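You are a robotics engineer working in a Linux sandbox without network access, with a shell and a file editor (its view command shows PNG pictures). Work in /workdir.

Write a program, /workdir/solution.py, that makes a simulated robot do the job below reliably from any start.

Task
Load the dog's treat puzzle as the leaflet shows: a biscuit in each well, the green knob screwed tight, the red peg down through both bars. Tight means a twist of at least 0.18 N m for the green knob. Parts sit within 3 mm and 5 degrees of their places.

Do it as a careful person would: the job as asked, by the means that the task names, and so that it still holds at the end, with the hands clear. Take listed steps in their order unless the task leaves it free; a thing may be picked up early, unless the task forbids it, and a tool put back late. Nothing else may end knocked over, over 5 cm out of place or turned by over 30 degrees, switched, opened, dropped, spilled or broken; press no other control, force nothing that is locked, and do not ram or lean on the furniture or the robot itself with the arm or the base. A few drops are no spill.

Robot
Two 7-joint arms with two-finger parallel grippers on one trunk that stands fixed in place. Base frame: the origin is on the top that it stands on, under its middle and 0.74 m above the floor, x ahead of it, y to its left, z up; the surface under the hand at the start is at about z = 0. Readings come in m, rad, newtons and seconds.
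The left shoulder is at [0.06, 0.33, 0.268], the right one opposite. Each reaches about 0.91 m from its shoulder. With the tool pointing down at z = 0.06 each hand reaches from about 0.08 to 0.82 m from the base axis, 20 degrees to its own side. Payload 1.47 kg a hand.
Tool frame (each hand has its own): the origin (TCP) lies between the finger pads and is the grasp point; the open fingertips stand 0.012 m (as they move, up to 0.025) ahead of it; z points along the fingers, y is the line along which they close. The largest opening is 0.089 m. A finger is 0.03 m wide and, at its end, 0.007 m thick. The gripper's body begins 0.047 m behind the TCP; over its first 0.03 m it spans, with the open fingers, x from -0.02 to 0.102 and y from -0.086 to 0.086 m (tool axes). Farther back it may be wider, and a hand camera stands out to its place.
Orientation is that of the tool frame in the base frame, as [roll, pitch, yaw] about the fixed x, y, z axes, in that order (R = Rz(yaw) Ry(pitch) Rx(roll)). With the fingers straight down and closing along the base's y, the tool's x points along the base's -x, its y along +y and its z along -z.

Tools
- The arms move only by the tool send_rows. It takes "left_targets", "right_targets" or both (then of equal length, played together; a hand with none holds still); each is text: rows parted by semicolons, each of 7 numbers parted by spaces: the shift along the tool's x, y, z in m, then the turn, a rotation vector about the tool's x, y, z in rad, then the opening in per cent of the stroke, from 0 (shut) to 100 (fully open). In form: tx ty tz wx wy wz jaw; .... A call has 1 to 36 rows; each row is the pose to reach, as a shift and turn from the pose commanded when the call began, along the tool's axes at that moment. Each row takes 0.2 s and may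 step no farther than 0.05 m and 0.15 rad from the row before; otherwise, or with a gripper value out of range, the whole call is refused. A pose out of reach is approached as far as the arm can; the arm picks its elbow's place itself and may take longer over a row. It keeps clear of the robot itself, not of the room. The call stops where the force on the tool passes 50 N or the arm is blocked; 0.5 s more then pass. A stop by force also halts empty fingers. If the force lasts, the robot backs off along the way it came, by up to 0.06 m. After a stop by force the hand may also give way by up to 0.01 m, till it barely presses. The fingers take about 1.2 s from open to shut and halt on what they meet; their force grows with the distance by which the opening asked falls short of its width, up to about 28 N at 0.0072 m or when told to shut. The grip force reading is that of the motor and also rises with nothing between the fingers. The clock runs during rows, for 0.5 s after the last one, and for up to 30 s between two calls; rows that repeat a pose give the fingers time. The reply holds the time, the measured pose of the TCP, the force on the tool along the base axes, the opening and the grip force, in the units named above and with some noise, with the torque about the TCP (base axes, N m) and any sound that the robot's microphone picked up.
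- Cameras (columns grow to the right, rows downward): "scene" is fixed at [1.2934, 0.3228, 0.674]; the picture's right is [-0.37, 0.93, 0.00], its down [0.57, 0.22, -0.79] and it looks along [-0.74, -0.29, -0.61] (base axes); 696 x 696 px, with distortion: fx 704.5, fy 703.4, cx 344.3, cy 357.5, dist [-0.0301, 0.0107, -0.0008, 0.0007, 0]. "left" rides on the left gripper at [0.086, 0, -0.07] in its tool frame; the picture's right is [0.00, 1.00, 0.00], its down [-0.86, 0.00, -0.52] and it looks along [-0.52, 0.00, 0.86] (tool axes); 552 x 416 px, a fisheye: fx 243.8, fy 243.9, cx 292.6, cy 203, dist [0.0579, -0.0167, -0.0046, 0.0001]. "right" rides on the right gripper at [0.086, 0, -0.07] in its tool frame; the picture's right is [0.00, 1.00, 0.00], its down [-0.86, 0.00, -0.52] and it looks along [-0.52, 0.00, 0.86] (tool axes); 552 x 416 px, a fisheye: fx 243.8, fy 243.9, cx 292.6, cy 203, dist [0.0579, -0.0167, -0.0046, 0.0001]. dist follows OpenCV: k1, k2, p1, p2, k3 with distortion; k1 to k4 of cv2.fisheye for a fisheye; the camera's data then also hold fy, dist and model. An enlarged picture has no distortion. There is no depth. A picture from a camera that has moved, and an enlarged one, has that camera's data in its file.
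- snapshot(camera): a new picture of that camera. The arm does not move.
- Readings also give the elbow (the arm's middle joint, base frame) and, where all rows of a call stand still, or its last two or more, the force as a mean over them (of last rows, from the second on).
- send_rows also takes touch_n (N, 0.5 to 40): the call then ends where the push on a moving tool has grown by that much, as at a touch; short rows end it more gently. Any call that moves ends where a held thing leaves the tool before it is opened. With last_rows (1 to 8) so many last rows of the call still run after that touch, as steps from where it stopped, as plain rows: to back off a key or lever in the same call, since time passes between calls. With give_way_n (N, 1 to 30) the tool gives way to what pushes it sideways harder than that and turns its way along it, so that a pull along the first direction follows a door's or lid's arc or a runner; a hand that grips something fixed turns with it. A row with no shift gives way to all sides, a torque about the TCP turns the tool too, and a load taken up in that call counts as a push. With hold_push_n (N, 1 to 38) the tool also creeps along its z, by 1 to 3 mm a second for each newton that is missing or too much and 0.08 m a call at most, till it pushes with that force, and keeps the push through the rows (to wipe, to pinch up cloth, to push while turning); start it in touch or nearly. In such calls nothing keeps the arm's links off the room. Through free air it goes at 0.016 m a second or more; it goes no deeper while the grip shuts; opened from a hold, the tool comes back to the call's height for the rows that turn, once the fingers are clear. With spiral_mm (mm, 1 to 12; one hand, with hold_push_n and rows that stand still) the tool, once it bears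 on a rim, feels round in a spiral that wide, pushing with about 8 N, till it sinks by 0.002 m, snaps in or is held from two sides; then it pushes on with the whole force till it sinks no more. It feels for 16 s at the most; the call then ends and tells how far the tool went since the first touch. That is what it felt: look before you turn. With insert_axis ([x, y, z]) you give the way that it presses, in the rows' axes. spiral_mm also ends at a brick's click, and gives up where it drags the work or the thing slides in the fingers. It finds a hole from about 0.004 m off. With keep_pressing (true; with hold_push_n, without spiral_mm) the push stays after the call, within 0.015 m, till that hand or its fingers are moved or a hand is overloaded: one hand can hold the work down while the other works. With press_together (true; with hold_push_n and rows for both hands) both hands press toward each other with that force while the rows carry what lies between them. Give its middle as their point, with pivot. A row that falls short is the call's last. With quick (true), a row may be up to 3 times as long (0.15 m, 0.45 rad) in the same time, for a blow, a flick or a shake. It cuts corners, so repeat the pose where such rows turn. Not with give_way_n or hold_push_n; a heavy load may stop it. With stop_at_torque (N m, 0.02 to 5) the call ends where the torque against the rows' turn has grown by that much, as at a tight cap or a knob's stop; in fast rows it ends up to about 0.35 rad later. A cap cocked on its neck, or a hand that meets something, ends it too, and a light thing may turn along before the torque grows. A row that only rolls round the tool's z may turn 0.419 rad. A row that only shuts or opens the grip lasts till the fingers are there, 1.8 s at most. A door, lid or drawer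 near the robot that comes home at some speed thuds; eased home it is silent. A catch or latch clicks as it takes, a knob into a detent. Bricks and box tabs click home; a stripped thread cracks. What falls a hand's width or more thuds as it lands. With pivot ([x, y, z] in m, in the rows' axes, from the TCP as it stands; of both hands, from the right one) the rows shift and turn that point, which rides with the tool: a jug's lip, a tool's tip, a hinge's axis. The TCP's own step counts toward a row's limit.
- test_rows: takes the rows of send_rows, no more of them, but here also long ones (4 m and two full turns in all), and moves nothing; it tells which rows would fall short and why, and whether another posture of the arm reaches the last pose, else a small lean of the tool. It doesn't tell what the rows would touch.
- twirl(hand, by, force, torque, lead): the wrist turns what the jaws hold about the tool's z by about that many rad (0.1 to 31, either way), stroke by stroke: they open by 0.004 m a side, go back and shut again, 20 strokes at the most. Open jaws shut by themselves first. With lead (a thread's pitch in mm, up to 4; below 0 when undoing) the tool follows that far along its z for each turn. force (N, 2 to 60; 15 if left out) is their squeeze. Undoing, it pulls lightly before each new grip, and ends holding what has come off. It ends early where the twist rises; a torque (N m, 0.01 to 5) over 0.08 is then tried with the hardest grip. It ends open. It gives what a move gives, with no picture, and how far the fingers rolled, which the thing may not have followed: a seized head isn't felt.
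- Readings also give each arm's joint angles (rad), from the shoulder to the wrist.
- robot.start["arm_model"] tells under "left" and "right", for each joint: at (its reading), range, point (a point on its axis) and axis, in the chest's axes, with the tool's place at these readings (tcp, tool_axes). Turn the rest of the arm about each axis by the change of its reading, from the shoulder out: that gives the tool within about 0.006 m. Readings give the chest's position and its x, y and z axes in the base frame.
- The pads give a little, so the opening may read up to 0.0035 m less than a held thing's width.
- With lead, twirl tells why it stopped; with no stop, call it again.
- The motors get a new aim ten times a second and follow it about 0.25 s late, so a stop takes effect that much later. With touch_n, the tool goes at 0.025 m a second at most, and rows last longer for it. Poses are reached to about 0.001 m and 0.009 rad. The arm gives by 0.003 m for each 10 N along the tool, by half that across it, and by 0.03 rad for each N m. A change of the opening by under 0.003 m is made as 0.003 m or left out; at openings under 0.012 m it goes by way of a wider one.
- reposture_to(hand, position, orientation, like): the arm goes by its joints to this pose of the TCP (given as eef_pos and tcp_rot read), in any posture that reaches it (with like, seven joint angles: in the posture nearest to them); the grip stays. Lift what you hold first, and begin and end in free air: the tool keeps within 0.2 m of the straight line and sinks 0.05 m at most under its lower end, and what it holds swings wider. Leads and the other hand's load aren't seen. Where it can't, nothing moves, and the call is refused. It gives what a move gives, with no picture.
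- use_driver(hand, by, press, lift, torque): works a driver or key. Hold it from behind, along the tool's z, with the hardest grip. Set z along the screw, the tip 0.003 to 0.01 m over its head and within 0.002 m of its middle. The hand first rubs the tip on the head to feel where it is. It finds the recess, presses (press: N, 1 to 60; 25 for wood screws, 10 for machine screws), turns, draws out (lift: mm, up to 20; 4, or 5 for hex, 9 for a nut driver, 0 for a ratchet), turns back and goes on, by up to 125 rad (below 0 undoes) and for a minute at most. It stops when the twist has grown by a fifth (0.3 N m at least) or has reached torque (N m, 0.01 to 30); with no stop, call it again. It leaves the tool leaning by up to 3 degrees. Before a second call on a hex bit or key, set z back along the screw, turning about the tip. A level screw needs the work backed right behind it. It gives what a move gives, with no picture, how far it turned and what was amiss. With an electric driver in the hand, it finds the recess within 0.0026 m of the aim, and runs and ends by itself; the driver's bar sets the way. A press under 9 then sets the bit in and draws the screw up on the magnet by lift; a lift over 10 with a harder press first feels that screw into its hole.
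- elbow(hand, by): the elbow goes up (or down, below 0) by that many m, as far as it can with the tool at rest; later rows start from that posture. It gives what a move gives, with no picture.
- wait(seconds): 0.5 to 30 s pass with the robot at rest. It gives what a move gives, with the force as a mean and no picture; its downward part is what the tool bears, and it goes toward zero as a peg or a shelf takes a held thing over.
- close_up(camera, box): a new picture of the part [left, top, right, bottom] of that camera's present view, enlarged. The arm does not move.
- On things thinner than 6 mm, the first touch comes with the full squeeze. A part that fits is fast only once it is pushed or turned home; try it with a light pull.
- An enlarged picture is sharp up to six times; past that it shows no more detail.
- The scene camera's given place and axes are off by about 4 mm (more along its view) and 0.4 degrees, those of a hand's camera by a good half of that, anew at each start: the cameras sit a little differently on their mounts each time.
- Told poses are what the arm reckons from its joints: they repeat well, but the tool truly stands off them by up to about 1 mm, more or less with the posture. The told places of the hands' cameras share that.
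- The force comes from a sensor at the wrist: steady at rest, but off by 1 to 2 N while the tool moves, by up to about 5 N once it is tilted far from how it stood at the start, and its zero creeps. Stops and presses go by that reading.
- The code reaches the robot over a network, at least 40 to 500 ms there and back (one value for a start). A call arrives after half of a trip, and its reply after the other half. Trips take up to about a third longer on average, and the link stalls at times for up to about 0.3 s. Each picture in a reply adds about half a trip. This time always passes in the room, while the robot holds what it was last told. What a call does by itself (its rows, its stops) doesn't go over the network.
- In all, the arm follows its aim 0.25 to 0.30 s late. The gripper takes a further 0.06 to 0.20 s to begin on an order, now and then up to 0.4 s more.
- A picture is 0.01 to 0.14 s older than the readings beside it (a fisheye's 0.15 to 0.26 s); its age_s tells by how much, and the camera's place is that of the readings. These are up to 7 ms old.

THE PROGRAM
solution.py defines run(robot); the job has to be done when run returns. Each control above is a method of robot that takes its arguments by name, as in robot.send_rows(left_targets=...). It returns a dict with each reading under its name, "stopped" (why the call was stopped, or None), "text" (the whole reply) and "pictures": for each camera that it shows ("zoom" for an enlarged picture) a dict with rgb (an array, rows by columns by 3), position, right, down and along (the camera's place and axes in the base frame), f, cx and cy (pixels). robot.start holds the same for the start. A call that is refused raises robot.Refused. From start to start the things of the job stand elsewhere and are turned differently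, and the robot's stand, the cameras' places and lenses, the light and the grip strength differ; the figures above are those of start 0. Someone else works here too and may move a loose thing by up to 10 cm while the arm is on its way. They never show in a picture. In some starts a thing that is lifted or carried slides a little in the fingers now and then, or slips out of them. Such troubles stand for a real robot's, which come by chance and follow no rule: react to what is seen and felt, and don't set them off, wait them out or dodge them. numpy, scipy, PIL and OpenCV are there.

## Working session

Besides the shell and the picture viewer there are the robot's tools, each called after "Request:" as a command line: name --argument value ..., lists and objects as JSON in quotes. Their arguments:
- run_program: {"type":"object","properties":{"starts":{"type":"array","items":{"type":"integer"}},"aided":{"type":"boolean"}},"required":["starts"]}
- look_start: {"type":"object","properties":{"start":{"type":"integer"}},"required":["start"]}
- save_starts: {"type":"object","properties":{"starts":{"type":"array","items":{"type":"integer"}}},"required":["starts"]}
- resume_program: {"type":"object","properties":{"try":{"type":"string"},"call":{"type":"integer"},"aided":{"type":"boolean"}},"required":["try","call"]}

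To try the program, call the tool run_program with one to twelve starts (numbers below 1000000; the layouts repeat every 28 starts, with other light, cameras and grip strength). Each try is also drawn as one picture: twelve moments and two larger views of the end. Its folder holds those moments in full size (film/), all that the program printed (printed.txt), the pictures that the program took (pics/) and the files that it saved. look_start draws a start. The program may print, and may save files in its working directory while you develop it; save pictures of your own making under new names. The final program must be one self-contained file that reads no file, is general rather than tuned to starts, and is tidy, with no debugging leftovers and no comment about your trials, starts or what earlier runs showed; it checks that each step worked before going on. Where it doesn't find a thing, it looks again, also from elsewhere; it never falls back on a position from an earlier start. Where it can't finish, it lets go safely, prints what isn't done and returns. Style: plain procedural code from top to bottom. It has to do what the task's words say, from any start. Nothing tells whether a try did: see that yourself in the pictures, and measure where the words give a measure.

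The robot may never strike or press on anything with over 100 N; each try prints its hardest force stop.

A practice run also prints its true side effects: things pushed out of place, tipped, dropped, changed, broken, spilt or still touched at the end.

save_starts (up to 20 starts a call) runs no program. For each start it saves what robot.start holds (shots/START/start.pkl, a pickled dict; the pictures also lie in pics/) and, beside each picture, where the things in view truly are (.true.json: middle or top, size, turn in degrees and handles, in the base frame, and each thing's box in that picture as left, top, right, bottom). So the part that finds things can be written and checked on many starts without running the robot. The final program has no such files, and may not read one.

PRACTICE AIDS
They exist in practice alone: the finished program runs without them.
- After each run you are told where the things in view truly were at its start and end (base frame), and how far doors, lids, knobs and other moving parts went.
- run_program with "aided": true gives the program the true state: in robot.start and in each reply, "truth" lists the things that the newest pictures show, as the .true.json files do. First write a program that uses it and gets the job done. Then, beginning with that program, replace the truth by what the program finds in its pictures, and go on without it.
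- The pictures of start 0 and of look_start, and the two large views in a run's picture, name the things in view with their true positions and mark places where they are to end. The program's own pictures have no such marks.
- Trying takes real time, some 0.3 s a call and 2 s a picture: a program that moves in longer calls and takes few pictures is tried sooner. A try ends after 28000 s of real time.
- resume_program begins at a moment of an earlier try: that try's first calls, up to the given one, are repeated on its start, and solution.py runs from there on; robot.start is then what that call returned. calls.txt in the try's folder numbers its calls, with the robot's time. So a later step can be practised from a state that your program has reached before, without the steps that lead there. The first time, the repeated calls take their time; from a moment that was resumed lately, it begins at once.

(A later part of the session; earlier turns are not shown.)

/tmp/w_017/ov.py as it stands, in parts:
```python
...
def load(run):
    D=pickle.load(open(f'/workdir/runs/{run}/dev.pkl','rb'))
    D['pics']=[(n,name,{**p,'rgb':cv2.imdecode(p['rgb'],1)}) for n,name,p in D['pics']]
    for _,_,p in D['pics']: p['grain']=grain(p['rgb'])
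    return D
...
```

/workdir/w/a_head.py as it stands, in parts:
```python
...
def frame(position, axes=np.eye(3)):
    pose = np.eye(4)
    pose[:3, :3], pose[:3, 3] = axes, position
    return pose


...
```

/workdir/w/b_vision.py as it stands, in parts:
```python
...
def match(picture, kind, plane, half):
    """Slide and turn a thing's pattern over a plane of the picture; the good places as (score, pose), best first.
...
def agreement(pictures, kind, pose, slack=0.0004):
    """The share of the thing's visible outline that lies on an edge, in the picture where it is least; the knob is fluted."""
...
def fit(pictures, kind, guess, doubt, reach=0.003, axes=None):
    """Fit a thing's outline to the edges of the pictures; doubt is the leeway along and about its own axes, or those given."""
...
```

```bash
cd /workdir; for r in 033_start46 033_start34 032_start29; do grep -A1 -E "calib" runs/$r/log.txt | grep -v "send_rows\|^--\|look\|wait" | tr -s ' ' | cut -c1-150; done; grep -E "locate|still base" runs/033_start46/log.txt | cut -c1-100 | head -24; grep -h "rms" runs/0{23,26,28,32,33}*/log.txt | sed 's/.*rms //' | sort -n | tr '\n' ';'
```

```text
[13] calib view 0.5763,0.0137,0.0386 y-179.6 t0.3 1.0000
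[16] calib view 0.5773,0.0117,0.0381 y-179.6 t0.3 0.9936
[19] calib view 0.5759,0.0122,0.0381 y-179.6 t0.3 1.0000
[19] calib [-0.0009 -0.0003 -0.0001 0.0037 0.0009 0.0008 -0.0029 -0.0017 -0.
 -0.0001 -0. -0.0017] rms 0.2054 3
[24] calib view 0.5800,-0.0090,0.0350 y176.7 t0.2 1.0000
[27] calib view 0.5804,-0.0104,0.0352 y176.7 t0.4 0.9872
[30] calib view 0.5801,-0.0102,0.0348 y176.6 t0.6 0.9744
[30] calib [-0.0012 0.0006 -0.0028 -0.0009 0.0029 0.0029 -0.0004 -0.0008 -0.
 -0.0001 -0.0001 -0.0031] rms 0.2142 3
[13] calib view 0.5831,0.0070,0.0370 y176.3 t0.1 1.0000
[16] calib view 0.5800,0.0085,0.0367 y176.4 t0.4 1.0000
[19] calib view 0.5816,0.0086,0.0369 y176.3 t0.1 1.0000
[19] calib [ 0.001 0.0013 -0.0005 -0.0003 0.0023 0.0002 0.0021 0.0022 -0.
 -0. 0. 0.0018] rms 0.1996 3
[41] locate board 0.3105,0.0201,0.0090 y179.5 t0.0 0.6945
[47] locate biscuit 1 0.3683,0.0228,0.0089 y-28.1 t32.1 0.7361
[53] locate biscuit 1 0.3704,0.0204,0.0200 y-28.9 t4.4 0.0000
[62] locate biscuit 1 0.3713,0.0211,0.0205 y-26.6 t11.4 0.0000
[71] locate biscuit 1 0.3737,0.0228,0.0216 y55.0 t36.0 0.0000
[80] locate biscuit 1 0.3704,0.0198,0.0219 y-30.7 t2.4 0.6127
[92] still base 0.5768,0.0141,0.0376 y-179.6 t0.0 0.8799 moved 0.0013
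[99] still base 0.5769,0.0137,0.0377 y-179.6 t0.0 0.9719 moved 0.0005
[110] still base 0.5769,0.0137,0.0381 y-179.6 t0.0 1.0000 moved 0.0004
[115] still base 0.5770,0.0123,0.0385 y-179.6 t0.0 1.0000 moved 0.0015
[123] locate biscuit 2 0.3540,-0.1242,0.0014 y34.7 t9.7 0.7439
[147] locate biscuit 2 0.3309,0.0442,0.0199 y-12.6 t82.0 0.6594
[167] locate biscuit 2 0.3263,0.0456,0.0115 y53.8 t40.0 0.6944
[187] locate biscuit 2 0.3306,0.0427,0.0204 y35.3 t82.9 0.8333
[207] locate biscuit 2 0.3249,0.0486,0.0114 y-51.2 t59.8 0.0000
[216] locate biscuit 2 0.3304,0.0477,0.0206 y2.6 t0.8 0.6479
[228] still base 0.5779,0.0120,0.0406 y-179.6 t0.0 0.9955 moved 0.0022
[238] still base 0.5771,0.0121,0.0383 y-179.7 t0.0 1.0000 moved 0.0025
[246] locate blue bar 0.8411,0.0529,0.0332 y-179.8 t0.3 0.9271
[266] locate blue bar 0.5507,0.2187,0.0209 y163.0 t0.3 0.9325
[278] still base 0.5768,0.0133,0.0380 y-179.5 t0.0 0.9789 moved 0.0013
[290] locate blue bar 0.5774,0.0124,0.0588 y-179.6 t0.7 0.8852
[292] still base 0.5767,0.0127,0.0387 y-179.6 t0.0 0.9943 moved 0.0009
[298] locate biscuit 3 0.1591,0.0064,0.0159 y44.5 t6.1 0.0000
0.0587 3;0.0690 3;0.0846 3;0.0848 3;0.0995 3;0.1055 3;0.1147 3;0.1150 3;0.1163 3;0.1182 3;0.1199 3;0.1275 3;0.1284 3;0.1285 3;0.1300 3;0.1321 3;0.1388 3;0.1482 3;0.1533 3;0.1536 3;0.1595 3;0.1661 3;0.1661 3;0.1680 3;0.1730 3;0.1766 3;0.1783 3;0.1807 3;0.1902 3;0.1920 3;0.1974 3;0.1996 3;0.2032 3;0.2054 3;0.2102 3;0.2111 3;0.2142 3;0.2202 3;0.2250 3;0.2253 3;0.2331 3;
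```

```bash
cd /workdir; cat > w/t28.py <<'E'
import sys,glob
exec(open('/workdir/w/ov.py').read().split("if __name__")[0])
np.set_printoptions(precision=2,suppress=True,floatmode='fixed')
for r,ns in (('033_start46',(47,53,62,71,80,123,298,307,348)),('032_start29',(44,76,171))):
    D=load(r)
    for n,name,F in D['fits']:
        P=[(m,p) for m,nm,p in D['pics'] if nm==name and n-3<=m<=n]
        if n in ns and 'bisc' in name:
            T=min((t for t in D['calls'][n-1][2]['truth'] if 'dog bis' in t['name']),key=lambda t:np.linalg.norm(t['centre']-F[:3,3]))
            top=np.add(T['centre'],[0,0,.006]); out=[]
            for m,p in P:
                g=match(p,'biscuit',frame(top),0.01)[0][1]
                pose=fit([p],'biscuit',g,[.002,.002,0,0,0,.1],0.001)
                rd=D['calls'][m-2][2]
                out.append('%s %.2f age%.2f J%s'%((pose[:2,3]-top[:2])*1000,agreement([p],'biscuit',pose),p.get('age_s',-1),np.array(rd['left_joint angles'])[[0,2,4]]))
            print(r[-2:],n,*out)
E
python3 w/t28.py
```

```text
46 47 [-0.60  0.06] 0.92 age0.24 J[-0.05  0.85  0.19] [0.07 0.33] 0.90 age0.25 J[-0.03  0.95 -0.11]
46 53 [0.26 0.39] 0.92 age0.25 J[-0.03  0.94 -0.14] [-0.56 -0.17] 0.93 age0.26 J[-0.09  0.88  0.17]
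46 62 [-0.25 -0.94] 0.92 age0.26 J[-0.40  1.27  0.19] [-0.05  0.49] 0.90 age0.23 J[-0.19  1.10 -0.42]
46 71 [0.27 0.31] 0.93 age0.23 J[-0.73  1.66 -0.75] [-0.62  0.35] 0.93 age0.25 J[-0.89  1.65 -0.79]
46 80 [0.16 0.41] 0.94 age0.23 J[-0.39  1.32 -0.35] [-0.53 -0.84] 0.92 age0.25 J[-1.09  1.87 -0.42]
46 123 [-0.89  0.39] 0.91 age0.23 J[-0.01  1.10 -0.51] [-0.13  0.75] 0.90 age0.25 J[ 0.26  0.98 -0.61]
46 298 [-1.70 -1.38] 0.84 age0.25 J[-1.11  2.21 -0.25] [-0.71 -0.28] 0.91 age0.24 J[-0.82  2.03  0.02]
46 307 [-0.90 -1.13] 0.87 age0.25 J[-1.10  2.23 -0.06] [-0.53 -2.53] 0.81 age0.24 J[-1.28  2.44 -0.23]
46 348 [-1.09 -0.66] 0.92 age0.24 J[0.04 1.34 0.55] [-0.59 -0.13] 0.92 age0.26 J[-0.45  1.82  0.53]
29 44 [-0.26 -0.85] 0.94 age0.19 J[-0.07  0.84  0.15] [-0.51 -0.57] 0.94 age0.17 J[-0.03  0.92 -0.13]
29 76 [-0.69 -0.33] 0.92 age0.19 J[ 0.16  1.09 -0.16] [-0.53 -0.08] 0.92 age0.17 J[ 0.40  0.95 -0.44]
29 171 [-0.59 -1.04] 0.92 age0.19 J[0.16 1.24 0.33] [-0.67 -0.70] 0.91 age0.19 J[-0.57  1.96  0.42]
```

```bash
cd /workdir; cat w/build.sh; wc -l w/*.py | tail -50; cat w/d_look.py
```

```text
#!/bin/bash
cd /workdir
if [ "$1" = final ]; then
  cat w/a_head.py w/b_vision.py w/c_motion.py w/d_look.py w/e_hand.py w/f_steps.py | grep -v '^ *dbg(' > solution.py
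else
  cat w/a_head.py w/b_vision.py w/c_motion.py w/d_look.py w/e_hand.py w/f_steps.py $1 w/dev.py > solution.py
fi
python3 -m py_compile solution.py && wc -l solution.py
    15 w/lay.py
    94 w/lib0.py
    12 w/mont.py
    28 w/ov.py
    14 w/p1.py
    13 w/res.py
    16 w/slips.py
     5 w/sub.py
    22 w/t1.py
    15 w/t10.py
    12 w/t11.py
    13 w/t12.py
    25 w/t13.py
     8 w/t14.py
    18 w/t15.py
    11 w/t16.py
    14 w/t17.py
     4 w/t18.py
    20 w/t19.py
    11 w/t2.py
    20 w/t20.py
    15 w/t21.py
    27 w/t22.py
    20 w/t23.py
    16 w/t24.py
    11 w/t25.py
    19 w/t26.py
    12 w/t27.py
    16 w/t28.py
    11 w/t3.py
    28 w/t4.py
    11 w/t5.py
    42 w/t6.py
    18 w/t7.py
    29 w/t8.py
    17 w/t9.py
     7 w/ta.py
    12 w/v0.py
     6 w/why.py
    16 w/x1.py
    13 w/x2.py
    18 w/x3.py
     5 w/x4.py
    36 w/x5.py
    35 w/x6.py
    29 w/x7.py
    17 w/x8.py
    20 w/x9.py
     6 w/xr.py
  2460 total
# ---------------------------------------------------------------- looking

def prepared(picture, name):
    """The picture with its camera's true pose, with all that may hide the named thing in it, and with the tall ones of these."""
    hand = placed(tool_pose(), hand_blocks(state["reading"]["left_finger_gap"]))
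    if state["held"] not in (None, name):
        hand += placed(tool_pose() @ state["grip"], solids(state["held"]))
    return {**picture, "frame": told_frame(picture) @ state["correction"], "grain": grain(picture["rgb"]),
            "cover": hand + obstacles(name), "screens": hand + obstacles(name, *(seen.keys() - {"leaflet"}))}


def look(robot, name, places):
    """An enlarged picture of the places from the hand camera; for a measurement the arm first comes to rest."""
    if name != "table":
        note(robot.wait(seconds=0.8))
    lens = {**state["lens"], "frame": tool_pose() @ state["mount"] @ state["correction"]}
    pixels, size = project(lens, places), np.array(lens["rgb"].shape[1::-1])
    low = np.clip(pixels.min(0), 0, size - 40).astype(int)
    high = np.clip(pixels.max(0), low + 40, size).astype(int)
    picture = prepared(robot.close_up(camera="left", box=[*low.tolist(), *high.tolist()])["pictures"]["zoom"], name)
    dbg("look", name, "f", picture["f"]); PICS.append((len(DEV), name, picture))
    return picture


def surroundings(name, pose, margin):
    """Points round a thing that take in the margin."""
    corners = np.vstack(outlines(kind_of(name))[0])
    return apply(pose, box_corners(np.ptp(corners, axis=0) + [2 * margin, 2 * margin, 0], (corners.min(0) + corners.max(0)) / 2))


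def viewpoints(name, target, span, yaw=0.0, sides=(0.0,)):
    """Hand poses, side by side and near that yaw, from which the camera sees the target at that distance."""
    gaze = np.array([-0.28, 0, 0.96])
    choices = [(lean, more) for lean in (0, 0.3, -0.25, 0.55, -0.5, 0.8) for more in (0, 0.6, -0.6, 1.2, -1.2, 1.8, -1.8, 2.5, -2.5)]
    for lean, more in sorted(choices, key=lambda choice: abs(choice[0] - 0.1) + abs(choice[1])):
        middle = hand_pose(target, yaw + more, lean) @ frame(-state["mount"][:3, 3] - span * gaze)
        poses = [middle @ shift(y=side) for side in sides]
        rays = [np.linspace(target, (pose @ state["mount"])[:3, 3], 20)[5:] for pose in poses]
        if all(reachable(pose) and room(pose, state["opening"]) > 0.02 for pose in poses) and distance(np.array(rays), obstacles(name)).min() > 0:
            return sorted(poses, key=lambda pose: apart(pose, state["aim"]))
    return []


def find_leaflet(robot):
    """Find the leaflet, which stands beside the work, from above its top edge."""
    for x in (0.55, 0.42, 0.62):
        travel(robot, hand_pose([x, 0.12, 0.33], -np.pi / 2, 0.45))
        picture = prepared(robot.snapshot(camera="left")["pictures"]["left"], "leaflet")
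        guesses = [pose @ shift(x=along) for _, pose in match(picture, "leaflet", shift(0.6, -0.1, 0.005), 0.22)[:3] for along in (-0.03, 0, 0.03)]
        if guesses:
            pose, share = best_fit([picture], "leaflet", guesses, [0.03, 0.01, 0.002, 0.005, 0, 0.05], 0.02)
            dbg("leaflet", pose @ shift(y=-0.0965), share); PICS.append((len(DEV), "leaflet", picture))
            if share > 0.7:
                seen["leaflet"] = pose
                return


def usual_height(kind):
    return {"base": BASE_SIZE[2], "board": RIM_TOP, "biscuit": 0.016, "knob": 0.025, "peg": 0.025}.get(kind, 0.028)


def raised(picture, pose, height):
    """Where the puzzle is in the line of sight to a place, what is seen there lies on top of the puzzle."""
    ray = np.linspace(picture["frame"][:3, 3], pose[:3, 3], 200)
    blocks = [piece for name in ("base", *state["mounted"]) if name in seen for piece in placed(seen[name], solids(name))]
    hits = ray[distance(ray, blocks) < 0]
    return frame(ray[np.abs(ray[:, 2] - hits[0, 2] - height).argmin()], pose[:3, :3]) if len(hits) else pose


def level_fit(pictures, name, guess):
    """The fit of the base or the board, which stand flat on the table; the board is square but for its holder."""
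    guess = shift(*guess[:2, 3], usual_height(name)) @ turn(z=heading(guess))
    turns = [guess @ turn(z=quarter * np.pi / 2) for quarter in range(4 if name == "board" else 1)]
    return best_fit(pictures, name, turns, [0.008, 0.008, 0, 0, 0, 0.05], 0.005)


def scan(robot, spot, thorough):
    """Note the things round a spot of the table that are not yet known; if thorough, also biscuits that do not show their dots."""
    picture = look(robot, "table", ring(0.17, 0.02, *spot))
    for name in ("base", "board", *BARS, "knob", "peg"):
        if name in seen or name == state["held"]:
            continue
        for score, pose in match(picture, name, shift(*spot, usual_height(name)), 0.2)[:2]:
            dbg("scan", name, score, pose)
            if score < (0.4 if name in ("base", *BARS) else 0.55):
                break
            if name == "board" and any(other > score - 0.05 for other, _ in match(picture, "tray", pose, 0.05)):
                continue
            if name in ("base", "board"):
                pose, _ = level_fit([picture], name, pose)
                loose = fit([picture], name, pose, [0.003, 0.003, 0.006, 0.01, 0.01, 0.02], 0.004)
                dbg("scan fit", name, agreement([picture], name, loose, 0.001), pose)
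                if agreement([picture], name, loose, 0.001) < 0.55:
                    continue
            remember(name, pose if name in ("base", "board") else raised(picture, pose, HEIGHT[name]))
            break
    wells = [seen["base"] @ well(owner, side) for owner, side in state["filled"] if "base" in seen]
    for score, pose in match(picture, "plain biscuit", shift(*spot, usual_height("biscuit")), 0.2):
        pose = raised(picture, pose, HEIGHT["biscuit"])
        taken = wells + [seen[name] for name in BISCUITS if name in seen]
        free = [name for name in BISCUITS[len(state["filled"]):] if name not in seen and name != state["held"]]
        if (thorough or score > 0.45) and score < 1.7 and free and all(np.linalg.norm((pose - other)[:2, 3]) > 0.018 for other in taken):
            detail = look(robot, "table", apply(pose, ring(0.035)))
            dots = match(detail, "biscuit", pose, 0.01)
            dbg("scan", free[0], score, pose, [d[0] for d in dots])
            if dots and dots[0][0] > 0.4:
                seen[free[0]] = dots[0][1]
            elif thorough:
                pose, share = tumbled_fit([detail], "plain biscuit", pose[:3, 3] - [0, 0, 0.004], HEIGHT["biscuit"])
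                dbg("plain", pose, share); FITS.append((len(DEV), "table", pose))
                if share > 0.8:
                    seen[free[0]] = pose


def search(robot, *names):
    """Look over the table until the named things are found; if need be, twice more from other sides."""
    for yaw, offset in ((0.0, 0.0), (-1.0, 0.05), (1.0, -0.05)):
        spots = [np.array(spot) + offset for spot in NEAR_SPOTS + FAR_SPOTS * (names != ("base",))]
        while spots and not all(name in seen for name in names):
            spots.sort(key=lambda spot: np.linalg.norm(spot - state["aim"][:2, 3]))
            spot = spots.pop(0)
            for pose in viewpoints("table", [*spot, 0.02], 0.34, yaw):
                travel(robot, pose)
                scan(robot, spot, thorough=yaw != 0)
    return all(name in seen for name in names)


def seat(name):
    """Where a part belongs, in the frame of the puzzle's base."""
    stack = HEIGHT["blue bar"] + HEIGHT["yellow bar"]
    return {"blue bar": shift(z=HEIGHT["blue bar"]), "yellow bar": shift(z=stack), "knob": shift(z=stack + HEIGHT["knob"]),
            "peg": shift(HOLE_X, 0, stack + HEIGHT["peg"] / 2)}[name]


def remember(name, pose):
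    """Note a thing's pose; what is mounted on the base goes with it."""
    seen[name] = pose
    if name == "base":
        seen.update({part: pose @ seat(part) for part in state["mounted"]})


def sighting(pictures, kind, last):
    """Roughly where a thing is, from where the lines of sight to its pattern in the pictures cross; None if one lacks it."""
    found = [match(picture, kind, frame(last[:3, 3]), 0.035 if "biscuit" in kind else 0.06) for picture in pictures]
    dbg("measure", kind, [["%.2f" % f[0] for f in places[:3]] for places in found])
    if not all(found):
        return None
    places = [min((pose for score, pose in each if score > 0.7 * each[0][0]), key=lambda pose: apart(pose, last)) for each in found]
    rays = [place[:3, 3] - picture["frame"][:3, 3] for picture, place in zip(pictures, places)]
    across = [np.eye(3) - np.outer(ray, ray) / (ray @ ray) for ray in rays]
    return frame(np.linalg.solve(sum(across), sum(plane @ place[:3, 3] for plane, place in zip(across, places))), places[0][:3, :3])


def measure_biscuit(pictures, last):
    """A biscuit's pose and fit: by its dots if it lies flat on its back, else by its outline."""
    height, doubt = HEIGHT["biscuit"], [0.002, 0.002, 0.002, 0.02, 0.02, 0.1]
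    guess = sighting(pictures, "biscuit", last)
    flat = (last, 0.0) if guess is None else best_fit(pictures, "biscuit", [guess], doubt, 0.001)
    guess = sighting(pictures, "plain biscuit", last) if flat[1] < 0.65 else None
    if guess is None:
        return flat
    pose, share = tumbled_fit(pictures, "plain biscuit", guess[:3, 3] - [0, 0, height / 2], height)
    down, up = sorted((pose, pose @ shift(z=-height) @ turn(x=np.pi)), key=lambda way: way[2, 2] + 0.2 * way[:3, 2] @ last[:3, 2])
    dotted = best_fit(pictures, "biscuit", [up @ turn(z=yaw) for yaw in np.arange(0, np.pi / 3, 0.13)], doubt, 0.001)
    if flat[1] > 0.5 or dotted[1] > 0.8 * share:
        return max(flat, dotted, key=lambda found: found[1])
    return down, share if share > 0.65 else 0.0


def measure(pictures, name):
    """A thing's pose from two pictures of it, and how well it fits them."""
    last = seen[name]
    if name in BISCUITS:
        return measure_biscuit(pictures, last)
    guess = sighting(pictures, name, last)
    if guess is None:
        return last, 0.0
    if name in ("base", "board"):
        return level_fit(pictures, name, guess)
    if name in BARS:
        pose = fit(pictures, name, guess @ shift(z=HEIGHT[name] / 3), [0.01, 0.01, 0.01, 0, 0.1, 0.1], 0.008)
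        pose, _ = best_fit(pictures, name, [pose @ turn(x=roll) for roll in (0, -0.2, 0.2)], [0.003, 0.003, 0.003, 0.02, 0.02, 0.02])
        return best_fit(pictures, name, [pose, pose @ turn(z=np.pi)], [0.001, 0.001, 0.001, 0.02, 0.01, 0.01], 0.001)
    if name == "knob":
        pose, share = best_fit(pictures, name, [guess @ shift(z=0.01)], [0.003, 0.003, 0.005, 0.01, 0.01, 0], 0.004)
        dbg("knob", pose, share, [[s for s, _ in match(picture, "thread hole", pose, 0.01)] for picture in pictures])
        if all(match(picture, "thread hole", pose, 0.008) for picture in pictures):
            return best_fit(pictures, name, [guess @ shift(z=-0.016) @ turn(x=np.pi)], [0.003, 0.003, 0.005, 0.03, 0.03, 0], 0.004)
        return (pose, share) if share > 0.7 else max((pose, share), tumbled_fit(pictures, name, guess[:3, 3], HEIGHT[name]), key=lambda found: found[1])
    fits = [best_fit(pictures, name, [guess], [0.003, 0.003, 0.003, 0.005, 0.005, 0])] if guess[2, 3] > 0.035 else []
    for _ in range(0 if fits and fits[0][1] > 0.8 else 2):
        lying = [frame(guess[:3, 3]) @ turn(z=yaw) @ turn(y=tip) for yaw in np.arange(0, 2 * np.pi, 0.1) for tip in (1.45, 1.75)]
        free = [pose for pose in lying if distance(apply(pose, [0, 0, -SHAFT_LENGTH]), obstacles(name)) > -0.002]
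        fits.append(best_fit(pictures, name, free or lying, [0.003, 0.003, 0.003, 0.1, 0.1, 0], 0.004))
        guess = fits[-1][0]
    return max(fits, key=lambda found: found[1])


def locate(robot, name):
    """Find a thing's pose from close by, searching the table for it if it is not where it was."""
    span, margin = (0.28, 0.03) if name in ("base", "board", *BARS) else (0.18, 0.05 if name == "peg" else 0.03)
    for yaw in (0.0, 0.8, -0.8, 0.0):
        if not search(robot, name):
            break
        pictures = []
        for pose in viewpoints(name, seen[name][:3, 3], span, yaw, (-0.2 * span, 0.2 * span)):
            travel(robot, pose)
            pictures.append(look(robot, name, surroundings(name, seen[name], margin)))
        pose, share = measure(pictures, name) if pictures else (None, 0)
        dbg("locate", name, pose, share); FITS.append((len(DEV), name, pose))
        if share > 0.45:
            remember(name, pose)
            return
        del seen[name]
    raise Trouble(f"cannot find the {kind_of(name)}")


def still_there(robot, name, places):
    """Check, from where the hand is, that a thing lies as it was last seen, and refine its pose."""
    kind, last = kind_of(name), seen[name]
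    picture = look(robot, name, places)
    doubt = [0.002, 0.002, 0.001 if name in ("base", *BARS) else 0.0001, 0, 0, 0.02]
    pose, share = best_fit([picture], kind, [last], doubt, 0.001 if kind == "biscuit" else 0.003, np.eye(4))
    dbg("still", name, pose, share, "moved", apart(pose, last)); FITS.append((len(DEV), name, pose))
    if share > 0.45 and apart(pose, last) < 0.004:
        remember(name, pose)
        return True
    return False


def calibrate(robot):
    """Find how the camera truly sits on the hand, from three views of the base."""
    marks = np.vstack(outlines("base")[1])[::6]
    doubt = np.array([0.003, 0.003, 0.004, 0.006, 0.006, 0.006, 0.05, 0.05, 0.0002, 0.001, 0.001, 0.2])
    for _ in range(3):
        if not search(robot, "base"):
            break
        views = []
        for hand in [hand for yaw in (-1.0, 1.2, 0.1) for hand in viewpoints("base", seen["base"][:3, 3], 0.25, yaw)]:
            travel(robot, hand)
            picture = look(robot, "base", surroundings("base", seen["base"], 0.01))
            guesses = [pose for _, pose in match(picture, "base", seen["base"], 0.04)[:1]]
            pose, share = best_fit([picture], "base", guesses or [seen["base"]], [0.01, 0.01, 0.01, 0.02, 0.02, 0.05], 0.005)
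            dbg("calib view", pose, share); FITS.append((len(DEV), "base", pose))
            if share > 0.45:
                views.append((picture, project(picture, apply(pose, marks))))
        last = seen.pop("base")
        level = shift(*last[:2, 3], BASE_SIZE[2]) @ turn(z=heading(last))

        def errors(values):
            correction, base = nudge(values[:6] * doubt[:6]), level @ nudge(values[6:] * doubt[6:])
            off = [project({**picture, "frame": picture["frame"] @ correction}, apply(base, marks)) - pixels for picture, pixels in views]
            return np.r_[np.ravel(off), values]

        result = least_squares(errors, np.zeros(12))
        dbg("calib", np.round(result.x * doubt, 4), "rms", np.sqrt(np.mean(result.fun ** 2)), len(views))
        if len(views) == 3 and np.sqrt(np.mean(result.fun ** 2)) < 1.5:
            values = result.x * doubt
            state["correction"] = state["correction"] @ nudge(values)
            remember("base", level @ shift(*values[6:8]) @ turn(z=values[11]))
            return
    raise Trouble("cannot find the base of the puzzle")
```

```bash
cd /workdir; cat w/t27.py; echo ------; cat w/t28.py; echo -----; cat w/t18.py; echo ----; cat w/sub.py
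```

```text
import sys,glob
exec(open('/workdir/w/ov.py').read().split("if __name__")[0])
for r in sys.argv[1:]:
    D=load(r); out=[]
    for n,name,F in D['fits']:
        P=[p for m,nm,p in D['pics'] if nm==name and n-3<=m<=n]
        if 'bisc' in name and len(P)==2 and P[0]['frame'][2,3]>0.1 and D['calls'][n-3][0]=='send_rows' and apart(P[0]['frame'],P[1]['frame'])<0.08:
            T=min((t for t in D['calls'][n-1][2]['truth'] if 'dog bis' in t['name']),key=lambda t:np.linalg.norm(t['centre']-F[:3,3]),default=None)
            if T is None: continue
            pose,share=measure_biscuit(P,frame(np.add(T['centre'],[0,0,.006])))
            out.append('%d:%.2f t%.0f/%s e%.1f'%(n,share,np.degrees(np.arccos(pose[2,2])),T.get('tilt'),1000*np.linalg.norm(apply(pose,[0,0,-.0065])-T['centre'])))
    print(r,' | '.join(out),flush=True)
------
import sys,glob
exec(open('/workdir/w/ov.py').read().split("if __name__")[0])
np.set_printoptions(precision=2,suppress=True,floatmode='fixed')
for r,ns in (('033_start46',(47,53,62,71,80,123,298,307,348)),('032_start29',(44,76,171))):
    D=load(r)
    for n,name,F in D['fits']:
        P=[(m,p) for m,nm,p in D['pics'] if nm==name and n-3<=m<=n]
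        if n in ns and 'bisc' in name:
            T=min((t for t in D['calls'][n-1][2]['truth'] if 'dog bis' in t['name']),key=lambda t:np.linalg.norm(t['centre']-F[:3,3]))
            top=np.add(T['centre'],[0,0,.006]); out=[]
            for m,p in P:
                g=match(p,'biscuit',frame(top),0.01)[0][1]
                pose=fit([p],'biscuit',g,[.002,.002,0,0,0,.1],0.001)
                rd=D['calls'][m-2][2]
                out.append('%s %.2f age%.2f J%s'%((pose[:2,3]-top[:2])*1000,agreement([p],'biscuit',pose),p.get('age_s',-1),np.array(rd['left_joint angles'])[[0,2,4]]))
            print(r[-2:],n,*out)
-----
exec(open('/workdir/w/t8.py').read().split("if __name__")[0])
def restore(run,n):
    D=pickle.load(open(f'/workdir/runs/{run}/dev.pkl','rb')); a,b,c=pickle.loads(D['snap'][n]); state.update(a); seen.clear(); seen.update(b); state['reading']=c; return D
def fmt(P): return '%.4f,%.4f,%.4f y%.1f t%.1f'%(*P[:3,3],np.degrees(heading(P)),np.degrees(tilt(P)))
----
A,B,C,Dl,H,S=['/workdir/w/'+n for n in('a_head.py','b_vision.py','c_motion.py','d_look.py','e_hand.py','f_steps.py')]
def sub(f,a,b):
    s=open(f).read(); assert s.count(a)==1,(f,s.count(a),a); open(f,'w').write(s.replace(a,b))
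def cut(f,a,b,new):
    s=open(f).read(); i=s.index(a); j=s.index(b,i) if b else len(s); open(f,'w').write(s[:i]+new+s[j:])
```

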